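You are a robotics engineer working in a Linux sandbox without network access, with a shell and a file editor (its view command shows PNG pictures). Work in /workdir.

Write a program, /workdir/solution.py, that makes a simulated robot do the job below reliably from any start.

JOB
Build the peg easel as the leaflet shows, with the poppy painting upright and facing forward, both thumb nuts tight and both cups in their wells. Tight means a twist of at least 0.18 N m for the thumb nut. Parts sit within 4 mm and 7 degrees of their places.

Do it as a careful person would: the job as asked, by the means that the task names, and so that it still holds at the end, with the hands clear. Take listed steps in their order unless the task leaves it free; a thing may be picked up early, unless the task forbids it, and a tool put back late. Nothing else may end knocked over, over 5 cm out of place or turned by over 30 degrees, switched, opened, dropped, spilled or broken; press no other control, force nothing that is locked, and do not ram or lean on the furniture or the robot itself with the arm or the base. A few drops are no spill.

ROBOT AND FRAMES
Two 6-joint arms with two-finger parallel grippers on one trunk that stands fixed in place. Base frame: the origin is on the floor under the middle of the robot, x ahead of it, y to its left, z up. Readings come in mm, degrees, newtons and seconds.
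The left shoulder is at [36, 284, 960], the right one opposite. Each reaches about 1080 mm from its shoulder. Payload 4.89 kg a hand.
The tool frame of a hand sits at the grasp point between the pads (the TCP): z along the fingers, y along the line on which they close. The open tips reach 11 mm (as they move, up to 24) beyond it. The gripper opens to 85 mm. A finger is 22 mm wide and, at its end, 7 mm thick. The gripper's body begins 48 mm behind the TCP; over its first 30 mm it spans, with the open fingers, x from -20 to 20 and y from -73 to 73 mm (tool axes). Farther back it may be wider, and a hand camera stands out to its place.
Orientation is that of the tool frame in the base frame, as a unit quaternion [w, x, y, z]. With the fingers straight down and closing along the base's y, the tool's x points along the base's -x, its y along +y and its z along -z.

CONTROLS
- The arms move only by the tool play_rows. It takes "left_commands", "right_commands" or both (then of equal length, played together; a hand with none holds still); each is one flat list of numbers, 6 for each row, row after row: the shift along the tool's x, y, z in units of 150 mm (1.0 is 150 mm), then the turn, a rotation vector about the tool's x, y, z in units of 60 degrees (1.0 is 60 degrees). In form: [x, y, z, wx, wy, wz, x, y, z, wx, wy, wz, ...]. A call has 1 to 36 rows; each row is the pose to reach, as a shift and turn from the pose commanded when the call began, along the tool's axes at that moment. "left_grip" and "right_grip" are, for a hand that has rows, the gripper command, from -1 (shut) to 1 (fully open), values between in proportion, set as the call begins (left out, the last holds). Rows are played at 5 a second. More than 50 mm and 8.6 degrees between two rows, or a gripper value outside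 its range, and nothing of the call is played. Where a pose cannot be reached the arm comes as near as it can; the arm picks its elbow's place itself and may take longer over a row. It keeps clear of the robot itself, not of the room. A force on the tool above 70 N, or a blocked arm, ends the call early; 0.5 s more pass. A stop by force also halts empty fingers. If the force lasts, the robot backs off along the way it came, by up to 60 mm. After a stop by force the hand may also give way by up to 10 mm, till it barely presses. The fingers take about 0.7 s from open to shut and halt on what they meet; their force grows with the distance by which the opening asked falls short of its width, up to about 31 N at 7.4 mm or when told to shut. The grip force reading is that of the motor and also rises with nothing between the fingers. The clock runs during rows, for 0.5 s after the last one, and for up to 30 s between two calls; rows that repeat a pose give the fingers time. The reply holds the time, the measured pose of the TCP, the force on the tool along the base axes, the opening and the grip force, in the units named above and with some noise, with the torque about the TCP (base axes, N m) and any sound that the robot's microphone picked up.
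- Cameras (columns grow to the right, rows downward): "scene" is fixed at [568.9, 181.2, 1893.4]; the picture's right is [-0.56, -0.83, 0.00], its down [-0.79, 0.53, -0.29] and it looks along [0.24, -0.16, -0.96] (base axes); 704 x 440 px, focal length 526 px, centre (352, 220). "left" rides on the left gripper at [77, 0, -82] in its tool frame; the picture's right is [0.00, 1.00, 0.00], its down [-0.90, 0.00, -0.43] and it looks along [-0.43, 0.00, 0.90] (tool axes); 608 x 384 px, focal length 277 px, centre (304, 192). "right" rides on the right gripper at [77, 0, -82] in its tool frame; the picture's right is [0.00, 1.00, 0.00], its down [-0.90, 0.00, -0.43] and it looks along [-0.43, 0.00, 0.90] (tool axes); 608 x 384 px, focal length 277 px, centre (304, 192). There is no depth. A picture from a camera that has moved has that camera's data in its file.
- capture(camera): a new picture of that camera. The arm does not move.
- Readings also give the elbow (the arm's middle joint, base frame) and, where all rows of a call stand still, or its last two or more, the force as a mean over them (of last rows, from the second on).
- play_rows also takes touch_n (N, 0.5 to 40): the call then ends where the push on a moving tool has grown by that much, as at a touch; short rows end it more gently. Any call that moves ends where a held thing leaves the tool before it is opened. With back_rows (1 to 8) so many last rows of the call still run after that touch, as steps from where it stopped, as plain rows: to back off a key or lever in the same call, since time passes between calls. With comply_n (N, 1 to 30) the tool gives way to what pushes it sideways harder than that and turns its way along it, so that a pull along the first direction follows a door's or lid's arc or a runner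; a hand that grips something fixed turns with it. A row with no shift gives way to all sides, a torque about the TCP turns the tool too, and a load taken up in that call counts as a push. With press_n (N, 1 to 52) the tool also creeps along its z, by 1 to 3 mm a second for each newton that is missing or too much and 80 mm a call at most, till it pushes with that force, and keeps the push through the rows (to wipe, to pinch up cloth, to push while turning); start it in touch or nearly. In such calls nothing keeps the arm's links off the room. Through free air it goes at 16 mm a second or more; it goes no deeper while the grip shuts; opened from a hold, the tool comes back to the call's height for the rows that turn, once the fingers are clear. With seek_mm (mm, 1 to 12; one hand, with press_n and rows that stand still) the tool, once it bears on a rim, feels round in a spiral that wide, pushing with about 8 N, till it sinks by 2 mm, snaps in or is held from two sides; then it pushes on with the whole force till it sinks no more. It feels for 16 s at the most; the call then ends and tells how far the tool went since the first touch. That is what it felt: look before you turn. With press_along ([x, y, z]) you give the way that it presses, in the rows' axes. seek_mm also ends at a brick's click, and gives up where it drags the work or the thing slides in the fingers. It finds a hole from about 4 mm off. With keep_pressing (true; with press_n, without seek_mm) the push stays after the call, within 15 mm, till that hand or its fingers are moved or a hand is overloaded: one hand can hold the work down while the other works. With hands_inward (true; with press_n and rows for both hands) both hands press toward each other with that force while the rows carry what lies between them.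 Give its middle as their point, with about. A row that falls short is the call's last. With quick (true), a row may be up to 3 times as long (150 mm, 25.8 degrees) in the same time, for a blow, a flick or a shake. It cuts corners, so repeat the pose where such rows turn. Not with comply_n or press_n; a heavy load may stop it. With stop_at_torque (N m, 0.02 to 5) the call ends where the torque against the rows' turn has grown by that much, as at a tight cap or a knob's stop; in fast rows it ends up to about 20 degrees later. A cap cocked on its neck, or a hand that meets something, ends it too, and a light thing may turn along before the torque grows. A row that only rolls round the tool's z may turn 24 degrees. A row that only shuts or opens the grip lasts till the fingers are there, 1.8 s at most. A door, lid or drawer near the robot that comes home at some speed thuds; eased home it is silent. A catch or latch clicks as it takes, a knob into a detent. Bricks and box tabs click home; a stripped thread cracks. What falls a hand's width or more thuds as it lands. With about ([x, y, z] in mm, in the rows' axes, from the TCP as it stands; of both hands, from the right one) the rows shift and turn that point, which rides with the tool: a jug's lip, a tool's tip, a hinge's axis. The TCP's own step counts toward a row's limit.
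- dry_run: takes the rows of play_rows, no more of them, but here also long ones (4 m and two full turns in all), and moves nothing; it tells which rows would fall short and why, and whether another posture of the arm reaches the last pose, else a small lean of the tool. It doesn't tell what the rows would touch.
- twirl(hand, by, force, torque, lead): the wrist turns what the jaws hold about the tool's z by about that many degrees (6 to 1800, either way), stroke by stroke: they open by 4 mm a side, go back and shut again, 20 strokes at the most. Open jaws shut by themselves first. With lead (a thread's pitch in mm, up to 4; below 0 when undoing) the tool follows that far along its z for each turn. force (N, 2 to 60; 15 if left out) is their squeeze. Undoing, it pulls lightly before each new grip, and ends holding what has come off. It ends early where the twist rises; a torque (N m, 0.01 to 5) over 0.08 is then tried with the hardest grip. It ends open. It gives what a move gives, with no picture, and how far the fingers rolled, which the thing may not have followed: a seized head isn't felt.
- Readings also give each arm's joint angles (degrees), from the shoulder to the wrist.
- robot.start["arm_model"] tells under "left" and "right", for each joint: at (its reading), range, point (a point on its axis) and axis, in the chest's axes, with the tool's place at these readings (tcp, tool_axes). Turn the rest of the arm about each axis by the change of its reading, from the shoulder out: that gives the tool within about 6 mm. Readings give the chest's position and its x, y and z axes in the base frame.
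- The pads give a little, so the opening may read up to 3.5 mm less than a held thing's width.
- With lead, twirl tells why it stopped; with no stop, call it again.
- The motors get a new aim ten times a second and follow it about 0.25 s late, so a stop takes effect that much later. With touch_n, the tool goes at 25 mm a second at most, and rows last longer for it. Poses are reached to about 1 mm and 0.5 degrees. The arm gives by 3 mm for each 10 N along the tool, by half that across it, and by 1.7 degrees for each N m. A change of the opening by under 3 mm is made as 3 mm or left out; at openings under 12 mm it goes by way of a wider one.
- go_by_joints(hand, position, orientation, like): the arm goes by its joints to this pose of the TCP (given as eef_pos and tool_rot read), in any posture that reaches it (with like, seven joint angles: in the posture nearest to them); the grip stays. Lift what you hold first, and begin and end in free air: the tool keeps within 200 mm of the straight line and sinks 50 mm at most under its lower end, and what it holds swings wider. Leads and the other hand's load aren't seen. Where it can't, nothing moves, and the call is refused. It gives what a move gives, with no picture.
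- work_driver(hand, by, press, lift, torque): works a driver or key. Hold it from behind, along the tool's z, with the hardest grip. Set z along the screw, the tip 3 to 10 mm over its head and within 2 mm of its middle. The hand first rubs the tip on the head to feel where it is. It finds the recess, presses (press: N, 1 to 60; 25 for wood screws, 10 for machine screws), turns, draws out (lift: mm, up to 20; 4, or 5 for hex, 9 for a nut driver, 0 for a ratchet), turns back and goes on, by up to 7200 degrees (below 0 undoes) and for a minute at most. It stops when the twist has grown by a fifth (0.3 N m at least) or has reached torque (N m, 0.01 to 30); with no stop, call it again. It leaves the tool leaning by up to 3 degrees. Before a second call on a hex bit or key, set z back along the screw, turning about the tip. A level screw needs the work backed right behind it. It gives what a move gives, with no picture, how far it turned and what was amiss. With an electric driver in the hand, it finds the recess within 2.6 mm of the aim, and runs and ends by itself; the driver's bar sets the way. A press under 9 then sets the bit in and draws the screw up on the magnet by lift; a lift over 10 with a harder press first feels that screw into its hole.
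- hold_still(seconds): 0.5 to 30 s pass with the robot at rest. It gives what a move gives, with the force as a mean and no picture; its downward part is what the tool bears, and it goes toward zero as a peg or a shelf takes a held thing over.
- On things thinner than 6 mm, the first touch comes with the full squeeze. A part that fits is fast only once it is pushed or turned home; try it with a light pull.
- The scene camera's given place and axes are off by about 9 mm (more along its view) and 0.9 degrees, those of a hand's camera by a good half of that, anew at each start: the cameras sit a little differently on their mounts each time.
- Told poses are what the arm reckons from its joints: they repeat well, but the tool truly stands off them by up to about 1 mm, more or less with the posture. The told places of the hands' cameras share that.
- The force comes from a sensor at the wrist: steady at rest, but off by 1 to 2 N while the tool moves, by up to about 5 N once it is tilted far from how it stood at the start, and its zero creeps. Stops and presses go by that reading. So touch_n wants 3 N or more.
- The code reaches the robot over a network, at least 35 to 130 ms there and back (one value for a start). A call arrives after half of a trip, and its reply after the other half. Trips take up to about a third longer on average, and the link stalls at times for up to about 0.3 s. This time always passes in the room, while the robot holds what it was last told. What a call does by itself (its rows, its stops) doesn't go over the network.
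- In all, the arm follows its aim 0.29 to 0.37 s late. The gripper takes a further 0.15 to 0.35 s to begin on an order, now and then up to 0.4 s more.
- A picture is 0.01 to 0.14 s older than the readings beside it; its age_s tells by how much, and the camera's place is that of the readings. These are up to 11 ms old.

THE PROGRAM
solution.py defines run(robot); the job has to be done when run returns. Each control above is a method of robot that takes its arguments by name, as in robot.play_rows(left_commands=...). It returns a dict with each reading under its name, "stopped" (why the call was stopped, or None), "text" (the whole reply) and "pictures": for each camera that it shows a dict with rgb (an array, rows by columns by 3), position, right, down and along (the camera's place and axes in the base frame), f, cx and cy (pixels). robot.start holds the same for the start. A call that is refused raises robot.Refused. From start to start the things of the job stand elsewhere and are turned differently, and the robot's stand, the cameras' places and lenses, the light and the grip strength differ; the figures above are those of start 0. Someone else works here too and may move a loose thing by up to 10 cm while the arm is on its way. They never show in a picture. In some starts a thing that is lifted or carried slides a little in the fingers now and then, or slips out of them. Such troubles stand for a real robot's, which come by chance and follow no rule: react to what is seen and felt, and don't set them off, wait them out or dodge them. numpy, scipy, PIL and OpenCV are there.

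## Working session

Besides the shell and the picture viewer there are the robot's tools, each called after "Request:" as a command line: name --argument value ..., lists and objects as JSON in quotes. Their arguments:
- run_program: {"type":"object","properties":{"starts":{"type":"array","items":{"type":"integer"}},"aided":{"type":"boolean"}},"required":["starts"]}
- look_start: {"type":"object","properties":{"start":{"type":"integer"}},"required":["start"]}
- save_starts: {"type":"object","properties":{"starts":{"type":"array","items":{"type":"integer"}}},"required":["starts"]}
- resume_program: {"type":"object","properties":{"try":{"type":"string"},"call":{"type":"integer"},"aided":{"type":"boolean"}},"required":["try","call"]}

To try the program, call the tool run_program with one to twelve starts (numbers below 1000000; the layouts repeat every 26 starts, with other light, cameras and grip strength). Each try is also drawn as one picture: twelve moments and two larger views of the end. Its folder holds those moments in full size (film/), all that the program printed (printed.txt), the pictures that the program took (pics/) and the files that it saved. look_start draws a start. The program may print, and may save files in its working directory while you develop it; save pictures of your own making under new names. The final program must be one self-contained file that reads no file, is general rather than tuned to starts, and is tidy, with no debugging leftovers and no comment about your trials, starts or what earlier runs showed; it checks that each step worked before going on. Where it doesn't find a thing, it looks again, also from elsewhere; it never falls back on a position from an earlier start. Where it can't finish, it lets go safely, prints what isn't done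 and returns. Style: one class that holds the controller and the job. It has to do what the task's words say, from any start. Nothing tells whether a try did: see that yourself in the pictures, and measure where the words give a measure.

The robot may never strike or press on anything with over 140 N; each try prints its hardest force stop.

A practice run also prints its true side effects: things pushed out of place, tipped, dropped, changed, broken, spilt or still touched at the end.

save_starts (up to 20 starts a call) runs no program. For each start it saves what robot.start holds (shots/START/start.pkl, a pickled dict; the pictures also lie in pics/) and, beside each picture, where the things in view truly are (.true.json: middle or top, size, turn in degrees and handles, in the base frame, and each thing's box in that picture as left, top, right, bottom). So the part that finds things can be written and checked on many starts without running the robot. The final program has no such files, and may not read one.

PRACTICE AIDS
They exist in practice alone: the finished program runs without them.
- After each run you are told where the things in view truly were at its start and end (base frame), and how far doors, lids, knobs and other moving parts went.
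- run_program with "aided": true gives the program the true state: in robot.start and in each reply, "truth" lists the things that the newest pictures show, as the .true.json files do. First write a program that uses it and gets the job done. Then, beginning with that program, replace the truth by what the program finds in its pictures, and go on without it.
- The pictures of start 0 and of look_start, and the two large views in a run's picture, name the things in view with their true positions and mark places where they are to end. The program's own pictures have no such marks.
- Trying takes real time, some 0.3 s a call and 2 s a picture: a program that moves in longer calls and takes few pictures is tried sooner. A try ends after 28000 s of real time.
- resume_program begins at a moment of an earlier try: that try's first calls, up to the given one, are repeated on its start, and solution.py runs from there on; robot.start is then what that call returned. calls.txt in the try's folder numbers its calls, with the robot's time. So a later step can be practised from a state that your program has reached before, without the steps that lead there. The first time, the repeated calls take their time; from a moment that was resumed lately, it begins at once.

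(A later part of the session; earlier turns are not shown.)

Request:
run_program --starts '[52,60,47,55,56,59,61,62,63,67,71,76]' --aided true

```text
start 52: the program crashed; ended at 100 s after 42 calls; force stops 0; side effects: none; picture: runs/039_start52/film.png
truly, at the start (base frame, mm): easel base middle [813.0, -14.0, 770.0], turned 0.0 degrees; easel upright middle [863.0, 205.0, 754.0], turned -90.0 degrees; easel peg middle [776.0, 379.0, 762.0], turned 1.0 degrees; dipper cup middle [703.0, 284.0, 759.0], turned 102.0 degrees; easel upright middle [863.0, 149.0, 754.0], turned -90.0 degrees; easel peg middle [819.0, 416.0, 748.0], turned 96.0 degrees; dipper cup middle [699.0, -348.0, 759.0], turned 149.0 degrees; canvas ledge middle [861.0, -203.0, 760.0], turned -1.0 degrees; poppy field painting middle [857.0, -387.0, 811.0], turned 179.0 degrees; top canvas holder middle [904.0, -294.0, 757.0], turned -1.0 degrees; head rail middle [900.0, 265.0, 754.0], turned 0.0 degrees; thumb nut middle [947.0, 404.0, 747.0], turned 102.0 degrees; thumb nut middle [882.0, 384.0, 747.0], turned 45.0 degrees; ledge parts board middle [859.0, -292.0, 753.0], turned -91.0 degrees; upright parts board middle [860.0, 245.0, 758.0], turned -90.0 degrees
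truly, at the end (base frame, mm): easel base middle [813.0, -14.0, 770.0], turned 0.0 degrees; easel upright middle [863.0, 205.0, 754.0], turned -90.0 degrees; easel peg middle [776.0, 379.0, 762.0], turned 1.0 degrees; dipper cup middle [703.0, 284.0, 759.0], turned 102.0 degrees; easel upright middle [863.0, 149.0, 754.0], turned -90.0 degrees; easel peg middle [819.0, 416.0, 748.0], turned 96.0 degrees; dipper cup middle [699.0, -348.0, 759.0], turned 149.0 degrees; canvas ledge middle [861.0, -203.0, 760.0], turned -1.0 degrees; poppy field painting middle [857.0, -387.0, 811.0], turned 179.0 degrees; top canvas holder middle [904.0, -294.0, 757.0], turned -1.0 degrees; head rail middle [900.0, 265.0, 754.0], turned 0.0 degrees; thumb nut middle [947.0, 404.0, 747.0], turned 102.0 degrees; thumb nut middle [882.0, 384.0, 747.0], turned 45.0 degrees; ledge parts board middle [859.0, -292.0, 753.0], turned -91.0 degrees; upright parts board middle [860.0, 245.0, 758.0], turned -90.0 degrees
Traceback (most recent call last):
  File "solution.py", line 2351, in run
    EaselBuilder(robot).run()
    ~~~~~~~~~~~~~~~~~~~~~~~^^
  File "solution.py", line 2382, in g
    try: r = f(self, *a, **k)
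             ~^^^^^^^^^^^^^^^
  File "solution.py", line 2382, in g
    try: r = f(self, *a, **k)
             ~^^^^^^^^^^^^^^^
  File "solution.py", line 2344, in run
    step()
    ~~~~^^
  File "solution.py", line 2333, in build
    self.persist(self.do, task)
    ~~~~~~~~~~~~^^^^^^^^^^^^^^^
  File "solution.py", line 2322, in persist
    return step(task)
  File "solution.py", line 2289, in do
    self.set_base(task)
    ~~~~~~~~~~~~~^^^^^^
  File "solution.py", line 2300, in set_base
    if self.move_base(self.site):
       ~~~~~~~~~~~~~~^^^^^^^^^^^
  File "solution.py", line 2382, in g
    try: r = f(self, *a, **k)
             ~^^^^^^^^^^^^^^^
  File "solution.py", line 2382, in g
    try: r = f(self, *a, **k)
             ~^^^^^^^^^^^^^^^
  File "solution.py", line 1725, in move_base
    self.grasp(base, plan, pictures)
    ~~~~~~~~~~^^^^^^^^^^^^^^^^^^^^^^
  File "solution.py", line 2382, in g
    try: r = f(self, *a, **k)
             ~^^^^^^^^^^^^^^^
  File "solution.py", line 1669, in grasp
    self.settle(pictures, thing, drifts=self.drifts(pictures))
    ~~~~~~~~~~~^^^^^^^^^^^^^^^^^^^^^^^^^^^^^^^^^^^^^^^^^^^^^^^
  File "solution.py", line 2390, in g
    if after: after(self, r, *a, **k)
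              ~~~~~^^^^^^^^^^^^^^^^^^
TypeError: last_look() got an unexpected keyword argument 'drifts'

start 60: the program crashed; ended at 146 s after 65 calls; force stops 0; side effects: none; picture: runs/039_start60/film.png
truly, at the start (base frame, mm): easel base middle [819.0, -130.0, 770.0], turned -90.0 degrees; easel upright middle [816.0, 106.0, 754.0], turned -84.0 degrees; easel peg middle [853.0, 240.0, 772.0], turned -84.0 degrees; dipper cup middle [702.0, 160.0, 761.0], turned -84.0 degrees; easel upright middle [821.0, 50.0, 754.0], turned -84.0 degrees; easel peg middle [802.0, 224.0, 754.0], turned -97.0 degrees; dipper cup middle [657.0, -403.0, 761.0], turned -136.0 degrees; canvas ledge middle [786.0, -305.0, 760.0], turned 3.0 degrees; poppy field painting middle [797.0, -489.0, 811.0], turned -177.0 degrees; top canvas holder middle [836.0, -392.0, 757.0], turned 3.0 degrees; head rail middle [847.0, 169.0, 754.0], turned 6.0 degrees; thumb nut middle [813.0, 282.0, 751.0], turned 143.0 degrees; thumb nut middle [754.0, 266.0, 753.0], turned 178.0 degrees; ledge parts board middle [791.0, -394.0, 753.0], turned -87.0 degrees; upright parts board middle [809.0, 146.0, 758.0], turned -84.0 degrees
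truly, at the end (base frame, mm): easel base middle [819.0, -130.0, 770.0], turned -90.0 degrees; easel upright middle [816.0, 106.0, 754.0], turned -84.0 degrees; easel peg middle [853.0, 240.0, 772.0], turned -84.0 degrees; dipper cup middle [702.0, 160.0, 761.0], turned -84.0 degrees; easel upright middle [821.0, 50.0, 754.0], turned -84.0 degrees; easel peg middle [802.0, 224.0, 754.0], turned -97.0 degrees; dipper cup middle [657.0, -403.0, 761.0], turned -136.0 degrees; canvas ledge middle [786.0, -305.0, 760.0], turned 3.0 degrees; poppy field painting middle [797.0, -489.0, 811.0], turned -177.0 degrees; top canvas holder middle [836.0, -392.0, 757.0], turned 3.0 degrees; head rail middle [847.0, 169.0, 754.0], turned 6.0 degrees; thumb nut middle [813.0, 282.0, 751.0], turned 143.0 degrees; thumb nut middle [754.0, 266.0, 753.0], turned 178.0 degrees; ledge parts board middle [791.0, -394.0, 753.0], turned -87.0 degrees; upright parts board middle [809.0, 146.0, 758.0], turned -84.0 degrees
Traceback (most recent call last):
  File "solution.py", line 2351, in run
    EaselBuilder(robot).run()
    ~~~~~~~~~~~~~~~~~~~~~~~^^
  File "solution.py", line 2382, in g
    try: r = f(self, *a, **k)
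             ~^^^^^^^^^^^^^^^
  File "solution.py", line 2382, in g
    try: r = f(self, *a, **k)
             ~^^^^^^^^^^^^^^^
  File "solution.py", line 2344, in run
    step()
    ~~~~^^
  File "solution.py", line 2333, in build
    self.persist(self.do, task)
    ~~~~~~~~~~~~^^^^^^^^^^^^^^^
  File "solution.py", line 2322, in persist
    return step(task)
  File "solution.py", line 2289, in do
    self.set_base(task)
    ~~~~~~~~~~~~~^^^^^^
  File "solution.py", line 2300, in set_base
    if self.move_base(self.site):
       ~~~~~~~~~~~~~~^^^^^^^^^^^
  File "solution.py", line 2382, in g
    try: r = f(self, *a, **k)
             ~^^^^^^^^^^^^^^^
  File "solution.py", line 2382, in g
    try: r = f(self, *a, **k)
             ~^^^^^^^^^^^^^^^
  File "solution.py", line 1725, in move_base
    self.grasp(base, plan, pictures)
    ~~~~~~~~~~^^^^^^^^^^^^^^^^^^^^^^
  File "solution.py", line 2382, in g
    try: r = f(self, *a, **k)
             ~^^^^^^^^^^^^^^^
  File "solution.py", line 1669, in grasp
    self.settle(pictures, thing, drifts=self.drifts(pictures))
    ~~~~~~~~~~~^^^^^^^^^^^^^^^^^^^^^^^^^^^^^^^^^^^^^^^^^^^^^^^
  File "solution.py", line 2390, in g
    if after: after(self, r, *a, **k)
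              ~~~~~^^^^^^^^^^^^^^^^^^
TypeError: last_look() got an unexpected keyword argument 'drifts'

start 47: the program crashed; ended at 100 s after 38 calls; force stops 0; side effects: none; picture: runs/039_start47/film.png
truly, at the start (base frame, mm): easel base middle [900.0, 28.0, 770.0], turned -91.0 degrees; easel upright middle [870.0, 253.0, 754.0], turned -90.0 degrees; easel peg middle [976.0, 414.0, 754.0], turned -107.0 degrees; dipper cup middle [705.0, 341.0, 758.0], turned 23.0 degrees; easel upright middle [869.0, 197.0, 754.0], turned -90.0 degrees; easel peg middle [855.0, 419.0, 754.0], turned 80.0 degrees; dipper cup middle [704.0, -317.0, 759.0], turned -32.0 degrees; canvas ledge middle [859.0, -150.0, 760.0], turned 1.0 degrees; poppy field painting middle [864.0, -334.0, 811.0], turned -179.0 degrees; top canvas holder middle [907.0, -239.0, 757.0], turned 1.0 degrees; head rail middle [907.0, 312.0, 754.0], turned 0.0 degrees; thumb nut middle [917.0, 354.0, 753.0], turned -80.0 degrees; thumb nut middle [778.0, 357.0, 753.0], turned 108.0 degrees; upright parts board middle [867.0, 293.0, 758.0], turned -90.0 degrees; ledge parts board middle [862.0, -239.0, 753.0], turned -89.0 degrees
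truly, at the end (base frame, mm): easel base middle [900.0, 28.0, 770.0], turned -91.0 degrees; easel upright middle [870.0, 253.0, 754.0], turned -90.0 degrees; easel peg middle [976.0, 414.0, 754.0], turned -107.0 degrees; easel upright middle [869.0, 197.0, 754.0], turned -90.0 degrees; easel peg middle [855.0, 419.0, 754.0], turned 80.0 degrees; dipper cup middle [704.0, -317.0, 759.0], turned -32.0 degrees; canvas ledge middle [859.0, -150.0, 760.0], turned 1.0 degrees; poppy field painting middle [864.0, -334.0, 811.0], turned -179.0 degrees; top canvas holder middle [907.0, -239.0, 757.0], turned 1.0 degrees; head rail middle [907.0, 312.0, 754.0], turned 0.0 degrees; thumb nut middle [917.0, 354.0, 753.0], turned -80.0 degrees; thumb nut middle [778.0, 357.0, 753.0], turned 108.0 degrees; ledge parts board middle [862.0, -239.0, 753.0], turned -89.0 degrees; upright parts board middle [867.0, 293.0, 758.0], turned -90.0 degrees; peg easel leaflet middle [1160.0, 304.0, 873.0], turned -85.0 degrees
Traceback (most recent call last):
  File "solution.py", line 2351, in run
    EaselBuilder(robot).run()
    ~~~~~~~~~~~~~~~~~~~~~~~^^
  File "solution.py", line 2382, in g
    try: r = f(self, *a, **k)
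             ~^^^^^^^^^^^^^^^
  File "solution.py", line 2382, in g
    try: r = f(self, *a, **k)
             ~^^^^^^^^^^^^^^^
  File "solution.py", line 2344, in run
    step()
    ~~~~^^
  File "solution.py", line 2333, in build
    self.persist(self.do, task)
    ~~~~~~~~~~~~^^^^^^^^^^^^^^^
  File "solution.py", line 2322, in persist
    return step(task)
  File "solution.py", line 2289, in do
    self.set_base(task)
    ~~~~~~~~~~~~~^^^^^^
  File "solution.py", line 2300, in set_base
    if self.move_base(self.site):
       ~~~~~~~~~~~~~~^^^^^^^^^^^
  File "solution.py", line 2382, in g
    try: r = f(self, *a, **k)
             ~^^^^^^^^^^^^^^^
  File "solution.py", line 2382, in g
    try: r = f(self, *a, **k)
             ~^^^^^^^^^^^^^^^
  File "solution.py", line 1725, in move_base
    self.grasp(base, plan, pictures)
    ~~~~~~~~~~^^^^^^^^^^^^^^^^^^^^^^
  File "solution.py", line 2382, in g
    try: r = f(self, *a, **k)
             ~^^^^^^^^^^^^^^^
  File "solution.py", line 1669, in grasp
    self.settle(pictures, thing, drifts=self.drifts(pictures))
    ~~~~~~~~~~~^^^^^^^^^^^^^^^^^^^^^^^^^^^^^^^^^^^^^^^^^^^^^^^
  File "solution.py", line 2390, in g
    if after: after(self, r, *a, **k)
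              ~~~~~^^^^^^^^^^^^^^^^^^
TypeError: last_look() got an unexpected keyword argument 'drifts'

start 55: the program crashed; ended at 95 s after 37 calls; force stops 0; side effects: none; picture: runs/039_start55/film.png
truly, at the start (base frame, mm): easel base middle [856.0, -35.0, 770.0], turned -98.0 degrees; easel upright middle [814.0, 203.0, 754.0], turned -90.0 degrees; easel peg middle [763.0, 372.0, 754.0], turned 10.0 degrees; dipper cup middle [690.0, 263.0, 761.0], turned 8.0 degrees; easel upright middle [814.0, 147.0, 754.0], turned -90.0 degrees; easel peg middle [749.0, 292.0, 754.0], turned -66.0 degrees; dipper cup middle [678.0, -322.0, 761.0], turned 93.0 degrees; canvas ledge middle [810.0, -216.0, 760.0], turned 0.0 degrees; poppy field painting middle [810.0, -400.0, 811.0], turned 180.0 degrees; top canvas holder middle [855.0, -306.0, 757.0], turned 0.0 degrees; head rail middle [867.0, 270.0, 754.0], turned 13.0 degrees; thumb nut middle [831.0, 372.0, 753.0], turned 113.0 degrees; thumb nut middle [717.0, 353.0, 753.0], turned 19.0 degrees; upright parts board middle [811.0, 243.0, 758.0], turned -90.0 degrees; ledge parts board middle [810.0, -305.0, 753.0], turned -90.0 degrees
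truly, at the end (base frame, mm): easel base middle [856.0, -35.0, 770.0], turned -98.0 degrees; easel upright middle [814.0, 203.0, 754.0], turned -90.0 degrees; easel peg middle [763.0, 372.0, 754.0], turned 10.0 degrees; dipper cup middle [690.0, 263.0, 761.0], turned 8.0 degrees; easel upright middle [814.0, 147.0, 754.0], turned -90.0 degrees; easel peg middle [749.0, 292.0, 754.0], turned -66.0 degrees; dipper cup middle [678.0, -322.0, 761.0], turned 93.0 degrees; canvas ledge middle [810.0, -216.0, 760.0], turned 0.0 degrees; poppy field painting middle [810.0, -400.0, 811.0], turned 180.0 degrees; top canvas holder middle [855.0, -306.0, 757.0], turned 0.0 degrees; head rail middle [867.0, 270.0, 754.0], turned 13.0 degrees; thumb nut middle [831.0, 372.0, 753.0], turned 113.0 degrees; thumb nut middle [717.0, 353.0, 753.0], turned 19.0 degrees; upright parts board middle [811.0, 243.0, 758.0], turned -90.0 degrees; ledge parts board middle [810.0, -305.0, 753.0], turned -90.0 degrees
Traceback (most recent call last):
  File "solution.py", line 2351, in run
    EaselBuilder(robot).run()
    ~~~~~~~~~~~~~~~~~~~~~~~^^
  File "solution.py", line 2382, in g
    try: r = f(self, *a, **k)
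             ~^^^^^^^^^^^^^^^
  File "solution.py", line 2382, in g
    try: r = f(self, *a, **k)
             ~^^^^^^^^^^^^^^^
  File "solution.py", line 2344, in run
    step()
    ~~~~^^
  File "solution.py", line 2333, in build
    self.persist(self.do, task)
    ~~~~~~~~~~~~^^^^^^^^^^^^^^^
  File "solution.py", line 2322, in persist
    return step(task)
  File "solution.py", line 2289, in do
    self.set_base(task)
    ~~~~~~~~~~~~~^^^^^^
  File "solution.py", line 2300, in set_base
    if self.move_base(self.site):
       ~~~~~~~~~~~~~~^^^^^^^^^^^
  File "solution.py", line 2382, in g
    try: r = f(self, *a, **k)
             ~^^^^^^^^^^^^^^^
  File "solution.py", line 2382, in g
    try: r = f(self, *a, **k)
             ~^^^^^^^^^^^^^^^
  File "solution.py", line 1725, in move_base
    self.grasp(base, plan, pictures)
    ~~~~~~~~~~^^^^^^^^^^^^^^^^^^^^^^
  File "solution.py", line 2382, in g
    try: r = f(self, *a, **k)
             ~^^^^^^^^^^^^^^^
  File "solution.py", line 1669, in grasp
    self.settle(pictures, thing, drifts=self.drifts(pictures))
    ~~~~~~~~~~~^^^^^^^^^^^^^^^^^^^^^^^^^^^^^^^^^^^^^^^^^^^^^^^
  File "solution.py", line 2390, in g
    if after: after(self, r, *a, **k)
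              ~~~~~^^^^^^^^^^^^^^^^^^
TypeError: last_look() got an unexpected keyword argument 'drifts'

start 56: the program crashed; ended at 100 s after 38 calls; force stops 0; side effects: none; picture: runs/039_start56/film.png
truly, at the start (base frame, mm): easel base middle [913.0, 15.0, 770.0], turned -89.0 degrees; easel upright middle [871.0, 252.0, 754.0], turned -84.0 degrees; easel peg middle [741.0, 453.0, 748.0], turned 112.0 degrees; dipper cup middle [702.0, 326.0, 759.0], turned -77.0 degrees; easel upright middle [878.0, 196.0, 754.0], turned -84.0 degrees; easel peg middle [769.0, 326.0, 754.0], turned 6.0 degrees; dipper cup middle [698.0, -335.0, 758.0], turned -55.0 degrees; canvas ledge middle [860.0, -166.0, 760.0], turned 0.0 degrees; poppy field painting middle [860.0, -350.0, 811.0], turned -180.0 degrees; top canvas holder middle [905.0, -256.0, 757.0], turned 0.0 degrees; head rail middle [919.0, 325.0, 754.0], turned 179.0 degrees; thumb nut middle [840.0, 411.0, 753.0], turned -64.0 degrees; thumb nut middle [722.0, 374.0, 753.0], turned 92.0 degrees; ledge parts board middle [860.0, -255.0, 753.0], turned -90.0 degrees; upright parts board middle [864.0, 292.0, 758.0], turned -84.0 degrees
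truly, at the end (base frame, mm): easel base middle [913.0, 15.0, 770.0], turned -89.0 degrees; easel upright middle [871.0, 252.0, 754.0], turned -84.0 degrees; easel peg middle [741.0, 453.0, 748.0], turned 112.0 degrees; dipper cup middle [702.0, 326.0, 759.0], turned -77.0 degrees; easel upright middle [878.0, 196.0, 754.0], turned -84.0 degrees; easel peg middle [769.0, 326.0, 754.0], turned 6.0 degrees; dipper cup middle [698.0, -335.0, 758.0], turned -55.0 degrees; canvas ledge middle [860.0, -166.0, 760.0], turned 0.0 degrees; poppy field painting middle [860.0, -350.0, 811.0], turned -180.0 degrees; top canvas holder middle [905.0, -256.0, 757.0], turned 0.0 degrees; head rail middle [919.0, 325.0, 754.0], turned 179.0 degrees; thumb nut middle [840.0, 411.0, 753.0], turned -64.0 degrees; thumb nut middle [722.0, 374.0, 753.0], turned 92.0 degrees; ledge parts board middle [860.0, -255.0, 753.0], turned -90.0 degrees; upright parts board middle [864.0, 292.0, 758.0], turned -84.0 degrees
Traceback (most recent call last):
  File "solution.py", line 2351, in run
    EaselBuilder(robot).run()
    ~~~~~~~~~~~~~~~~~~~~~~~^^
  File "solution.py", line 2382, in g
    try: r = f(self, *a, **k)
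             ~^^^^^^^^^^^^^^^
  File "solution.py", line 2382, in g
    try: r = f(self, *a, **k)
             ~^^^^^^^^^^^^^^^
  File "solution.py", line 2344, in run
    step()
    ~~~~^^
  File "solution.py", line 2333, in build
    self.persist(self.do, task)
    ~~~~~~~~~~~~^^^^^^^^^^^^^^^
  File "solution.py", line 2322, in persist
    return step(task)
  File "solution.py", line 2289, in do
    self.set_base(task)
    ~~~~~~~~~~~~~^^^^^^
  File "solution.py", line 2300, in set_base
    if self.move_base(self.site):
       ~~~~~~~~~~~~~~^^^^^^^^^^^
  File "solution.py", line 2382, in g
    try: r = f(self, *a, **k)
             ~^^^^^^^^^^^^^^^
  File "solution.py", line 2382, in g
    try: r = f(self, *a, **k)
             ~^^^^^^^^^^^^^^^
  File "solution.py", line 1725, in move_base
    self.grasp(base, plan, pictures)
    ~~~~~~~~~~^^^^^^^^^^^^^^^^^^^^^^
  File "solution.py", line 2382, in g
    try: r = f(self, *a, **k)
             ~^^^^^^^^^^^^^^^
  File "solution.py", line 1669, in grasp
    self.settle(pictures, thing, drifts=self.drifts(pictures))
    ~~~~~~~~~~~^^^^^^^^^^^^^^^^^^^^^^^^^^^^^^^^^^^^^^^^^^^^^^^
  File "solution.py", line 2390, in g
    if after: after(self, r, *a, **k)
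              ~~~~~^^^^^^^^^^^^^^^^^^
TypeError: last_look() got an unexpected keyword argument 'drifts'

start 59: the program crashed; ended at 101 s after 38 calls; force stops 0; side effects: none; picture: runs/039_start59/film.png
truly, at the start (base frame, mm): easel base middle [861.0, 71.0, 770.0], turned -95.0 degrees; easel upright middle [863.0, 305.0, 754.0], turned -90.0 degrees; easel peg middle [737.0, 428.0, 754.0], turned -151.0 degrees; dipper cup middle [766.0, 382.0, 761.0], turned 77.0 degrees; easel upright middle [863.0, 249.0, 754.0], turned -90.0 degrees; easel peg middle [940.0, 481.0, 762.0], turned 79.0 degrees; dipper cup middle [794.0, -187.0, 761.0], turned -126.0 degrees; canvas ledge middle [868.0, -109.0, 760.0], turned 0.0 degrees; poppy field painting middle [866.0, -293.0, 811.0], turned 180.0 degrees; top canvas holder middle [912.0, -199.0, 757.0], turned 0.0 degrees; head rail middle [900.0, 365.0, 754.0], turned 0.0 degrees; thumb nut middle [735.0, 480.0, 751.0], turned 173.0 degrees; thumb nut middle [841.0, 412.0, 753.0], turned -47.0 degrees; upright parts board middle [860.0, 345.0, 758.0], turned -90.0 degrees
truly, at the end (base frame, mm): easel base middle [861.0, 71.0, 770.0], turned -95.0 degrees; easel upright middle [863.0, 305.0, 754.0], turned -90.0 degrees; easel peg middle [737.0, 428.0, 754.0], turned -151.0 degrees; dipper cup middle [766.0, 382.0, 761.0], turned 77.0 degrees; easel upright middle [863.0, 249.0, 754.0], turned -90.0 degrees; easel peg middle [940.0, 481.0, 762.0], turned 79.0 degrees; dipper cup middle [794.0, -187.0, 761.0], turned -126.0 degrees; canvas ledge middle [868.0, -109.0, 760.0], turned 0.0 degrees; poppy field painting middle [866.0, -293.0, 811.0], turned 180.0 degrees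; top canvas holder middle [912.0, -199.0, 757.0], turned 0.0 degrees; head rail middle [900.0, 365.0, 754.0], turned 0.0 degrees; thumb nut middle [735.0, 480.0, 751.0], turned 173.0 degrees; thumb nut middle [841.0, 412.0, 753.0], turned -47.0 degrees; upright parts board middle [860.0, 345.0, 758.0], turned -90.0 degrees; ledge parts board middle [867.0, -198.0, 753.0], turned -90.0 degrees
Traceback (most recent call last):
  File "solution.py", line 2351, in run
    EaselBuilder(robot).run()
    ~~~~~~~~~~~~~~~~~~~~~~~^^
  File "solution.py", line 2382, in g
    try: r = f(self, *a, **k)
             ~^^^^^^^^^^^^^^^
  File "solution.py", line 2382, in g
    try: r = f(self, *a, **k)
             ~^^^^^^^^^^^^^^^
  File "solution.py", line 2344, in run
    step()
    ~~~~^^
  File "solution.py", line 2333, in build
    self.persist(self.do, task)
    ~~~~~~~~~~~~^^^^^^^^^^^^^^^
  File "solution.py", line 2322, in persist
    return step(task)
  File "solution.py", line 2289, in do
    self.set_base(task)
    ~~~~~~~~~~~~~^^^^^^
  File "solution.py", line 2300, in set_base
    if self.move_base(self.site):
       ~~~~~~~~~~~~~~^^^^^^^^^^^
  File "solution.py", line 2382, in g
    try: r = f(self, *a, **k)
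             ~^^^^^^^^^^^^^^^
  File "solution.py", line 2382, in g
    try: r = f(self, *a, **k)
             ~^^^^^^^^^^^^^^^
  File "solution.py", line 1725, in move_base
    self.grasp(base, plan, pictures)
    ~~~~~~~~~~^^^^^^^^^^^^^^^^^^^^^^
  File "solution.py", line 2382, in g
    try: r = f(self, *a, **k)
             ~^^^^^^^^^^^^^^^
  File "solution.py", line 1669, in grasp
    self.settle(pictures, thing, drifts=self.drifts(pictures))
    ~~~~~~~~~~~^^^^^^^^^^^^^^^^^^^^^^^^^^^^^^^^^^^^^^^^^^^^^^^
  File "solution.py", line 2390, in g
    if after: after(self, r, *a, **k)
              ~~~~~^^^^^^^^^^^^^^^^^^
TypeError: last_look() got an unexpected keyword argument 'drifts'

start 61: the program crashed; ended at 97 s after 37 calls; force stops 0; side effects: none; picture: runs/039_start61/film.png
truly, at the start (base frame, mm): easel base middle [847.0, -71.0, 770.0], turned -91.0 degrees; easel upright middle [813.0, 155.0, 754.0], turned -90.0 degrees; easel peg middle [896.0, 334.0, 762.0], turned -146.0 degrees; dipper cup middle [705.0, 220.0, 761.0], turned -90.0 degrees; easel upright middle [813.0, 99.0, 754.0], turned -90.0 degrees; easel peg middle [893.0, 247.0, 754.0], turned -87.0 degrees; dipper cup middle [683.0, -320.0, 761.0], turned 179.0 degrees; canvas ledge middle [792.0, -252.0, 760.0], turned -1.0 degrees; poppy field painting middle [790.0, -436.0, 811.0], turned 179.0 degrees; top canvas holder middle [836.0, -342.0, 757.0], turned -1.0 degrees; head rail middle [650.0, 272.0, 752.0], turned 82.0 degrees; thumb nut middle [823.0, 253.0, 753.0], turned -112.0 degrees; thumb nut middle [843.0, 341.0, 747.0], turned -82.0 degrees; ledge parts board middle [791.0, -341.0, 753.0], turned -91.0 degrees; upright parts board middle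 [810.0, 195.0, 758.0], turned -90.0 degrees
truly, at the end (base frame, mm): easel base middle [847.0, -71.0, 770.0], turned -91.0 degrees; easel upright middle [813.0, 155.0, 754.0], turned -90.0 degrees; easel peg middle [896.0, 334.0, 762.0], turned -146.0 degrees; dipper cup middle [705.0, 220.0, 761.0], turned -90.0 degrees; easel upright middle [813.0, 99.0, 754.0], turned -90.0 degrees; easel peg middle [893.0, 247.0, 754.0], turned -87.0 degrees; canvas ledge middle [792.0, -252.0, 760.0], turned -1.0 degrees; poppy field painting middle [790.0, -436.0, 811.0], turned 179.0 degrees; top canvas holder middle [836.0, -342.0, 757.0], turned -1.0 degrees; head rail middle [650.0, 272.0, 752.0], turned 82.0 degrees; thumb nut middle [823.0, 253.0, 753.0], turned -112.0 degrees; thumb nut middle [843.0, 341.0, 747.0], turned -82.0 degrees; ledge parts board middle [791.0, -341.0, 753.0], turned -91.0 degrees; upright parts board middle [810.0, 195.0, 758.0], turned -90.0 degrees
Traceback (most recent call last):
  File "solution.py", line 2351, in run
    EaselBuilder(robot).run()
    ~~~~~~~~~~~~~~~~~~~~~~~^^
  File "solution.py", line 2382, in g
    try: r = f(self, *a, **k)
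             ~^^^^^^^^^^^^^^^
  File "solution.py", line 2382, in g
    try: r = f(self, *a, **k)
             ~^^^^^^^^^^^^^^^
  File "solution.py", line 2344, in run
    step()
    ~~~~^^
  File "solution.py", line 2333, in build
    self.persist(self.do, task)
    ~~~~~~~~~~~~^^^^^^^^^^^^^^^
  File "solution.py", line 2322, in persist
    return step(task)
  File "solution.py", line 2289, in do
    self.set_base(task)
    ~~~~~~~~~~~~~^^^^^^
  File "solution.py", line 2300, in set_base
    if self.move_base(self.site):
       ~~~~~~~~~~~~~~^^^^^^^^^^^
  File "solution.py", line 2382, in g
    try: r = f(self, *a, **k)
             ~^^^^^^^^^^^^^^^
  File "solution.py", line 2382, in g
    try: r = f(self, *a, **k)
             ~^^^^^^^^^^^^^^^
  File "solution.py", line 1725, in move_base
    self.grasp(base, plan, pictures)
    ~~~~~~~~~~^^^^^^^^^^^^^^^^^^^^^^
  File "solution.py", line 2382, in g
    try: r = f(self, *a, **k)
             ~^^^^^^^^^^^^^^^
  File "solution.py", line 1669, in grasp
    self.settle(pictures, thing, drifts=self.drifts(pictures))
    ~~~~~~~~~~~^^^^^^^^^^^^^^^^^^^^^^^^^^^^^^^^^^^^^^^^^^^^^^^
  File "solution.py", line 2390, in g
    if after: after(self, r, *a, **k)
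              ~~~~~^^^^^^^^^^^^^^^^^^
TypeError: last_look() got an unexpected keyword argument 'drifts'

start 62: the program crashed; ended at 95 s after 37 calls; force stops 0; side effects: none; picture: runs/039_start62/film.png
truly, at the start (base frame, mm): easel base middle [876.0, -24.0, 770.0], turned -4.0 degrees; easel upright middle [863.0, 205.0, 754.0], turned -90.0 degrees; easel peg middle [824.0, 331.0, 754.0], turned -88.0 degrees; dipper cup middle [713.0, 259.0, 761.0], turned -78.0 degrees; easel upright middle [863.0, 149.0, 754.0], turned -90.0 degrees; easel peg middle [883.0, 391.0, 762.0], turned 128.0 degrees; dipper cup middle [721.0, -272.0, 761.0], turned 81.0 degrees; canvas ledge middle [859.0, -198.0, 760.0], turned 2.0 degrees; poppy field painting middle [864.0, -382.0, 811.0], turned -178.0 degrees; top canvas holder middle [906.0, -287.0, 757.0], turned 2.0 degrees; head rail middle [900.0, 265.0, 754.0], turned 0.0 degrees; thumb nut middle [968.0, 384.0, 747.0], turned -79.0 degrees; thumb nut middle [760.0, 382.0, 750.0], turned 139.0 degrees; ledge parts board middle [861.0, -287.0, 753.0], turned -88.0 degrees
truly, at the end (base frame, mm): easel base middle [876.0, -24.0, 770.0], turned -4.0 degrees; easel upright middle [863.0, 205.0, 754.0], turned -90.0 degrees; easel peg middle [824.0, 331.0, 754.0], turned -88.0 degrees; dipper cup middle [713.0, 259.0, 761.0], turned -78.0 degrees; easel upright middle [863.0, 149.0, 754.0], turned -90.0 degrees; easel peg middle [883.0, 391.0, 762.0], turned 128.0 degrees; dipper cup middle [721.0, -272.0, 761.0], turned 81.0 degrees; canvas ledge middle [859.0, -198.0, 760.0], turned 2.0 degrees; poppy field painting middle [864.0, -382.0, 811.0], turned -178.0 degrees; top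 canvas holder middle [906.0, -287.0, 757.0], turned 2.0 degrees; head rail middle [900.0, 265.0, 754.0], turned 0.0 degrees; thumb nut middle [968.0, 384.0, 747.0], turned -79.0 degrees; thumb nut middle [760.0, 382.0, 750.0], turned 139.0 degrees; ledge parts board middle [861.0, -287.0, 753.0], turned -88.0 degrees; upright parts board middle [860.0, 245.0, 758.0], turned -90.0 degrees
Traceback (most recent call last):
  File "solution.py", line 2351, in run
    EaselBuilder(robot).run()
    ~~~~~~~~~~~~~~~~~~~~~~~^^
  File "solution.py", line 2382, in g
    try: r = f(self, *a, **k)
             ~^^^^^^^^^^^^^^^
  File "solution.py", line 2382, in g
    try: r = f(self, *a, **k)
             ~^^^^^^^^^^^^^^^
  File "solution.py", line 2344, in run
    step()
    ~~~~^^
  File "solution.py", line 2333, in build
    self.persist(self.do, task)
    ~~~~~~~~~~~~^^^^^^^^^^^^^^^
  File "solution.py", line 2322, in persist
    return step(task)
  File "solution.py", line 2289, in do
    self.set_base(task)
    ~~~~~~~~~~~~~^^^^^^
  File "solution.py", line 2300, in set_base
    if self.move_base(self.site):
       ~~~~~~~~~~~~~~^^^^^^^^^^^
  File "solution.py", line 2382, in g
    try: r = f(self, *a, **k)
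             ~^^^^^^^^^^^^^^^
  File "solution.py", line 2382, in g
    try: r = f(self, *a, **k)
             ~^^^^^^^^^^^^^^^
  File "solution.py", line 1725, in move_base
    self.grasp(base, plan, pictures)
    ~~~~~~~~~~^^^^^^^^^^^^^^^^^^^^^^
  File "solution.py", line 2382, in g
    try: r = f(self, *a, **k)
             ~^^^^^^^^^^^^^^^
  File "solution.py", line 1669, in grasp
    self.settle(pictures, thing, drifts=self.drifts(pictures))
    ~~~~~~~~~~~^^^^^^^^^^^^^^^^^^^^^^^^^^^^^^^^^^^^^^^^^^^^^^^
  File "solution.py", line 2390, in g
    if after: after(self, r, *a, **k)
              ~~~~~^^^^^^^^^^^^^^^^^^
TypeError: last_look() got an unexpected keyword argument 'drifts'

start 63: the program crashed; ended at 95 s after 37 calls; force stops 0; side effects: none; picture: runs/039_start63/film.png
truly, at the start (base frame, mm): easel base middle [832.0, -27.0, 770.0], turned -90.0 degrees; easel upright middle [813.0, 205.0, 754.0], turned -90.0 degrees; easel peg middle [870.0, 305.0, 754.0], turned -79.0 degrees; dipper cup middle [690.0, 269.0, 761.0], turned -143.0 degrees; easel upright middle [813.0, 149.0, 754.0], turned -90.0 degrees; easel peg middle [845.0, 368.0, 754.0], turned -111.0 degrees; dipper cup middle [692.0, -294.0, 761.0], turned 56.0 degrees; canvas ledge middle [781.0, -213.0, 760.0], turned 6.0 degrees; poppy field painting middle [800.0, -396.0, 811.0], turned -174.0 degrees; top canvas holder middle [835.0, -298.0, 757.0], turned 6.0 degrees; head rail middle [850.0, 265.0, 754.0], turned 0.0 degrees; thumb nut middle [702.0, 327.0, 753.0], turned -106.0 degrees; thumb nut middle [915.0, 383.0, 750.0], turned -51.0 degrees; ledge parts board middle [790.0, -301.0, 753.0], turned -84.0 degrees; upright parts board middle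 [810.0, 245.0, 758.0], turned -90.0 degrees
truly, at the end (base frame, mm): easel base middle [832.0, -27.0, 770.0], turned -90.0 degrees; easel upright middle [813.0, 205.0, 754.0], turned -90.0 degrees; easel peg middle [870.0, 305.0, 754.0], turned -79.0 degrees; dipper cup middle [690.0, 269.0, 761.0], turned -143.0 degrees; easel upright middle [813.0, 149.0, 754.0], turned -90.0 degrees; easel peg middle [845.0, 368.0, 754.0], turned -111.0 degrees; dipper cup middle [692.0, -294.0, 761.0], turned 56.0 degrees; canvas ledge middle [781.0, -213.0, 760.0], turned 6.0 degrees; poppy field painting middle [800.0, -396.0, 811.0], turned -174.0 degrees; top canvas holder middle [835.0, -298.0, 757.0], turned 6.0 degrees; head rail middle [850.0, 265.0, 754.0], turned 0.0 degrees; thumb nut middle [702.0, 327.0, 753.0], turned -106.0 degrees; thumb nut middle [915.0, 383.0, 750.0], turned -51.0 degrees; ledge parts board middle [790.0, -301.0, 753.0], turned -84.0 degrees; upright parts board middle [810.0, 245.0, 758.0], turned -90.0 degrees
Traceback (most recent call last):
  File "solution.py", line 2351, in run
    EaselBuilder(robot).run()
    ~~~~~~~~~~~~~~~~~~~~~~~^^
  File "solution.py", line 2382, in g
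    try: r = f(self, *a, **k)
             ~^^^^^^^^^^^^^^^
  File "solution.py", line 2382, in g
    try: r = f(self, *a, **k)
             ~^^^^^^^^^^^^^^^
  File "solution.py", line 2344, in run
    step()
    ~~~~^^
  File "solution.py", line 2333, in build
    self.persist(self.do, task)
    ~~~~~~~~~~~~^^^^^^^^^^^^^^^
  File "solution.py", line 2322, in persist
    return step(task)
  File "solution.py", line 2289, in do
    self.set_base(task)
    ~~~~~~~~~~~~~^^^^^^
  File "solution.py", line 2300, in set_base
    if self.move_base(self.site):
       ~~~~~~~~~~~~~~^^^^^^^^^^^
  File "solution.py", line 2382, in g
    try: r = f(self, *a, **k)
             ~^^^^^^^^^^^^^^^
  File "solution.py", line 2382, in g
    try: r = f(self, *a, **k)
             ~^^^^^^^^^^^^^^^
  File "solution.py", line 1725, in move_base
    self.grasp(base, plan, pictures)
    ~~~~~~~~~~^^^^^^^^^^^^^^^^^^^^^^
  File "solution.py", line 2382, in g
    try: r = f(self, *a, **k)
             ~^^^^^^^^^^^^^^^
  File "solution.py", line 1669, in grasp
    self.settle(pictures, thing, drifts=self.drifts(pictures))
    ~~~~~~~~~~~^^^^^^^^^^^^^^^^^^^^^^^^^^^^^^^^^^^^^^^^^^^^^^^
  File "solution.py", line 2390, in g
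    if after: after(self, r, *a, **k)
              ~~~~~^^^^^^^^^^^^^^^^^^
TypeError: last_look() got an unexpected keyword argument 'drifts'

start 67: the program crashed; ended at 93 s after 36 calls; force stops 0; side effects: none; picture: runs/039_start67/film.png
truly, at the start (base frame, mm): easel base middle [811.0, -126.0, 770.0], turned -92.0 degrees; easel upright middle [813.0, 105.0, 754.0], turned -90.0 degrees; easel peg middle [761.0, 366.0, 748.0], turned 89.0 degrees; dipper cup middle [653.0, 212.0, 759.0], turned 34.0 degrees; easel upright middle [813.0, 49.0, 754.0], turned -90.0 degrees; easel peg middle [877.0, 283.0, 762.0], turned -165.0 degrees; dipper cup middle [668.0, -422.0, 759.0], turned -154.0 degrees; canvas ledge middle [835.0, -309.0, 760.0], turned -3.0 degrees; poppy field painting middle [824.0, -492.0, 811.0], turned 177.0 degrees; top canvas holder middle [874.0, -401.0, 757.0], turned -3.0 degrees; head rail middle [850.0, 165.0, 754.0], turned 0.0 degrees; thumb nut middle [797.0, 283.0, 747.0], turned -31.0 degrees; thumb nut middle [712.0, 294.0, 747.0], turned 57.0 degrees; upright parts board middle [810.0, 145.0, 758.0], turned -90.0 degrees
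truly, at the end (base frame, mm): easel base middle [811.0, -126.0, 770.0], turned -92.0 degrees; easel upright middle [813.0, 105.0, 754.0], turned -90.0 degrees; easel peg middle [761.0, 366.0, 748.0], turned 89.0 degrees; dipper cup middle [653.0, 212.0, 759.0], turned 34.0 degrees; easel upright middle [813.0, 49.0, 754.0], turned -90.0 degrees; easel peg middle [877.0, 283.0, 762.0], turned -165.0 degrees; dipper cup middle [668.0, -422.0, 759.0], turned -154.0 degrees; canvas ledge middle [835.0, -309.0, 760.0], turned -3.0 degrees; poppy field painting middle [824.0, -492.0, 811.0], turned 177.0 degrees; top canvas holder middle [874.0, -401.0, 757.0], turned -3.0 degrees; head rail middle [850.0, 165.0, 754.0], turned 0.0 degrees; thumb nut middle [797.0, 283.0, 747.0], turned -31.0 degrees; thumb nut middle [712.0, 294.0, 747.0], turned 57.0 degrees; upright parts board middle [810.0, 145.0, 758.0], turned -90.0 degrees; ledge parts board middle [829.0, -398.0, 753.0], turned -93.0 degrees
Traceback (most recent call last):
  File "solution.py", line 2351, in run
    EaselBuilder(robot).run()
    ~~~~~~~~~~~~~~~~~~~~~~~^^
  File "solution.py", line 2382, in g
    try: r = f(self, *a, **k)
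             ~^^^^^^^^^^^^^^^
  File "solution.py", line 2382, in g
    try: r = f(self, *a, **k)
             ~^^^^^^^^^^^^^^^
  File "solution.py", line 2344, in run
    step()
    ~~~~^^
  File "solution.py", line 2333, in build
    self.persist(self.do, task)
    ~~~~~~~~~~~~^^^^^^^^^^^^^^^
  File "solution.py", line 2322, in persist
    return step(task)
  File "solution.py", line 2289, in do
    self.set_base(task)
    ~~~~~~~~~~~~~^^^^^^
  File "solution.py", line 2300, in set_base
    if self.move_base(self.site):
       ~~~~~~~~~~~~~~^^^^^^^^^^^
  File "solution.py", line 2382, in g
    try: r = f(self, *a, **k)
             ~^^^^^^^^^^^^^^^
  File "solution.py", line 2382, in g
    try: r = f(self, *a, **k)
             ~^^^^^^^^^^^^^^^
  File "solution.py", line 1725, in move_base
    self.grasp(base, plan, pictures)
    ~~~~~~~~~~^^^^^^^^^^^^^^^^^^^^^^
  File "solution.py", line 2382, in g
    try: r = f(self, *a, **k)
             ~^^^^^^^^^^^^^^^
  File "solution.py", line 1669, in grasp
    self.settle(pictures, thing, drifts=self.drifts(pictures))
    ~~~~~~~~~~~^^^^^^^^^^^^^^^^^^^^^^^^^^^^^^^^^^^^^^^^^^^^^^^
  File "solution.py", line 2390, in g
    if after: after(self, r, *a, **k)
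              ~~~~~^^^^^^^^^^^^^^^^^^
TypeError: last_look() got an unexpected keyword argument 'drifts'

start 71: the program crashed; ended at 98 s after 37 calls; force stops 0; side effects: none; picture: runs/039_start71/film.png
truly, at the start (base frame, mm): easel base middle [907.0, -18.0, 770.0], turned -88.0 degrees; easel upright middle [863.0, 205.0, 754.0], turned -90.0 degrees; easel peg middle [719.0, 312.0, 754.0], turned 68.0 degrees; dipper cup middle [701.0, 252.0, 759.0], turned -58.0 degrees; easel upright middle [863.0, 149.0, 754.0], turned -90.0 degrees; easel peg middle [950.0, 374.0, 754.0], turned -13.0 degrees; dipper cup middle [704.0, -225.0, 758.0], turned 159.0 degrees; canvas ledge middle [867.0, -209.0, 760.0], turned -5.0 degrees; poppy field painting middle [852.0, -393.0, 811.0], turned 175.0 degrees; top canvas holder middle [824.0, -300.0, 757.0], turned -177.0 degrees; head rail middle [897.0, 256.0, 754.0], turned 176.0 degrees; thumb nut middle [873.0, 308.0, 753.0], turned -81.0 degrees; thumb nut middle [754.0, 383.0, 747.0], turned 119.0 degrees; ledge parts board middle [860.0, -298.0, 753.0], turned -95.0 degrees
truly, at the end (base frame, mm): easel base middle [907.0, -18.0, 770.0], turned -88.0 degrees; easel upright middle [863.0, 205.0, 754.0], turned -90.0 degrees; easel peg middle [719.0, 312.0, 754.0], turned 68.0 degrees; dipper cup middle [701.0, 252.0, 759.0], turned -58.0 degrees; easel upright middle [863.0, 149.0, 754.0], turned -90.0 degrees; easel peg middle [950.0, 374.0, 754.0], turned -13.0 degrees; dipper cup middle [704.0, -225.0, 758.0], turned 159.0 degrees; canvas ledge middle [867.0, -209.0, 760.0], turned -5.0 degrees; poppy field painting middle [852.0, -393.0, 811.0], turned 175.0 degrees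; top canvas holder middle [824.0, -300.0, 757.0], turned -177.0 degrees; head rail middle [897.0, 256.0, 754.0], turned 176.0 degrees; thumb nut middle [873.0, 308.0, 753.0], turned -81.0 degrees; thumb nut middle [754.0, 383.0, 747.0], turned 119.0 degrees; upright parts board middle [860.0, 245.0, 758.0], turned -90.0 degrees; ledge parts board middle [860.0, -298.0, 753.0], turned -95.0 degrees; peg easel leaflet middle [1142.0, 246.0, 873.0], turned -87.0 degrees
Traceback (most recent call last):
  File "solution.py", line 2351, in run
    EaselBuilder(robot).run()
    ~~~~~~~~~~~~~~~~~~~~~~~^^
  File "solution.py", line 2382, in g
    try: r = f(self, *a, **k)
             ~^^^^^^^^^^^^^^^
  File "solution.py", line 2382, in g
    try: r = f(self, *a, **k)
             ~^^^^^^^^^^^^^^^
  File "solution.py", line 2344, in run
    step()
    ~~~~^^
  File "solution.py", line 2333, in build
    self.persist(self.do, task)
    ~~~~~~~~~~~~^^^^^^^^^^^^^^^
  File "solution.py", line 2322, in persist
    return step(task)
  File "solution.py", line 2289, in do
    self.set_base(task)
    ~~~~~~~~~~~~~^^^^^^
  File "solution.py", line 2300, in set_base
    if self.move_base(self.site):
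       ~~~~~~~~~~~~~~^^^^^^^^^^^
  File "solution.py", line 2382, in g
    try: r = f(self, *a, **k)
             ~^^^^^^^^^^^^^^^
  File "solution.py", line 2382, in g
    try: r = f(self, *a, **k)
             ~^^^^^^^^^^^^^^^
  File "solution.py", line 1725, in move_base
    self.grasp(base, plan, pictures)
    ~~~~~~~~~~^^^^^^^^^^^^^^^^^^^^^^
  File "solution.py", line 2382, in g
    try: r = f(self, *a, **k)
             ~^^^^^^^^^^^^^^^
  File "solution.py", line 1669, in grasp
    self.settle(pictures, thing, drifts=self.drifts(pictures))
    ~~~~~~~~~~~^^^^^^^^^^^^^^^^^^^^^^^^^^^^^^^^^^^^^^^^^^^^^^^
  File "solution.py", line 2390, in g
    if after: after(self, r, *a, **k)
              ~~~~~^^^^^^^^^^^^^^^^^^
TypeError: last_look() got an unexpected keyword argument 'drifts'

start 76: the program crashed; ended at 101 s after 38 calls; force stops 0; side effects: none; picture: runs/039_start76/film.png
truly, at the start (base frame, mm): easel base middle [874.0, -24.0, 770.0], turned -90.0 degrees; easel upright middle [863.0, 205.0, 754.0], turned -90.0 degrees; easel peg middle [732.0, 317.0, 754.0], turned 84.0 degrees; dipper cup middle [755.0, 270.0, 761.0], turned -90.0 degrees; easel upright middle [863.0, 149.0, 754.0], turned -90.0 degrees; easel peg middle [851.0, 301.0, 754.0], turned -122.0 degrees; dipper cup middle [746.0, -327.0, 761.0], turned -73.0 degrees; canvas ledge middle [860.0, -209.0, 760.0], turned -1.0 degrees; poppy field painting middle [856.0, -393.0, 811.0], turned 179.0 degrees; top canvas holder middle [904.0, -300.0, 757.0], turned -1.0 degrees; head rail middle [900.0, 265.0, 754.0], turned 0.0 degrees; thumb nut middle [906.0, 381.0, 750.0], turned 111.0 degrees; thumb nut middle [798.0, 390.0, 747.0], turned 82.0 degrees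; ledge parts board middle [859.0, -298.0, 753.0], turned -91.0 degrees; upright parts board middle [860.0, 245.0, 758.0], turned -90.0 degrees
truly, at the end (base frame, mm): easel base middle [874.0, -24.0, 770.0], turned -90.0 degrees; easel upright middle [863.0, 205.0, 754.0], turned -90.0 degrees; easel peg middle [732.0, 317.0, 754.0], turned 84.0 degrees; dipper cup middle [755.0, 270.0, 761.0], turned -90.0 degrees; easel upright middle [863.0, 149.0, 754.0], turned -90.0 degrees; easel peg middle [851.0, 301.0, 754.0], turned -122.0 degrees; dipper cup middle [746.0, -327.0, 761.0], turned -73.0 degrees; canvas ledge middle [860.0, -209.0, 760.0], turned -1.0 degrees; poppy field painting middle [856.0, -393.0, 811.0], turned 179.0 degrees; top canvas holder middle [904.0, -300.0, 757.0], turned -1.0 degrees; head rail middle [900.0, 265.0, 754.0], turned 0.0 degrees; thumb nut middle [906.0, 381.0, 750.0], turned 111.0 degrees; thumb nut middle [798.0, 390.0, 747.0], turned 82.0 degrees; ledge parts board middle [859.0, -298.0, 753.0], turned -91.0 degrees; upright parts board middle [860.0, 245.0, 758.0], turned -90.0 degrees
Traceback (most recent call last):
  File "solution.py", line 2351, in run
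    EaselBuilder(robot).run()
    ~~~~~~~~~~~~~~~~~~~~~~~^^
  File "solution.py", line 2382, in g
    try: r = f(self, *a, **k)
             ~^^^^^^^^^^^^^^^
  File "solution.py", line 2382, in g
    try: r = f(self, *a, **k)
             ~^^^^^^^^^^^^^^^
  File "solution.py", line 2344, in run
    step()
    ~~~~^^
  File "solution.py", line 2333, in build
    self.persist(self.do, task)
    ~~~~~~~~~~~~^^^^^^^^^^^^^^^
  File "solution.py", line 2322, in persist
    return step(task)
  File "solution.py", line 2289, in do
    self.set_base(task)
    ~~~~~~~~~~~~~^^^^^^
  File "solution.py", line 2300, in set_base
    if self.move_base(self.site):
       ~~~~~~~~~~~~~~^^^^^^^^^^^
  File "solution.py", line 2382, in g
    try: r = f(self, *a, **k)
             ~^^^^^^^^^^^^^^^
  File "solution.py", line 2382, in g
    try: r = f(self, *a, **k)
             ~^^^^^^^^^^^^^^^
  File "solution.py", line 1725, in move_base
    self.grasp(base, plan, pictures)
    ~~~~~~~~~~^^^^^^^^^^^^^^^^^^^^^^
  File "solution.py", line 2382, in g
    try: r = f(self, *a, **k)
             ~^^^^^^^^^^^^^^^
  File "solution.py", line 1669, in grasp
    self.settle(pictures, thing, drifts=self.drifts(pictures))
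    ~~~~~~~~~~~^^^^^^^^^^^^^^^^^^^^^^^^^^^^^^^^^^^^^^^^^^^^^^^
  File "solution.py", line 2390, in g
    if after: after(self, r, *a, **k)
              ~~~~~^^^^^^^^^^^^^^^^^^
TypeError: last_look() got an unexpected keyword argument 'drifts'
```

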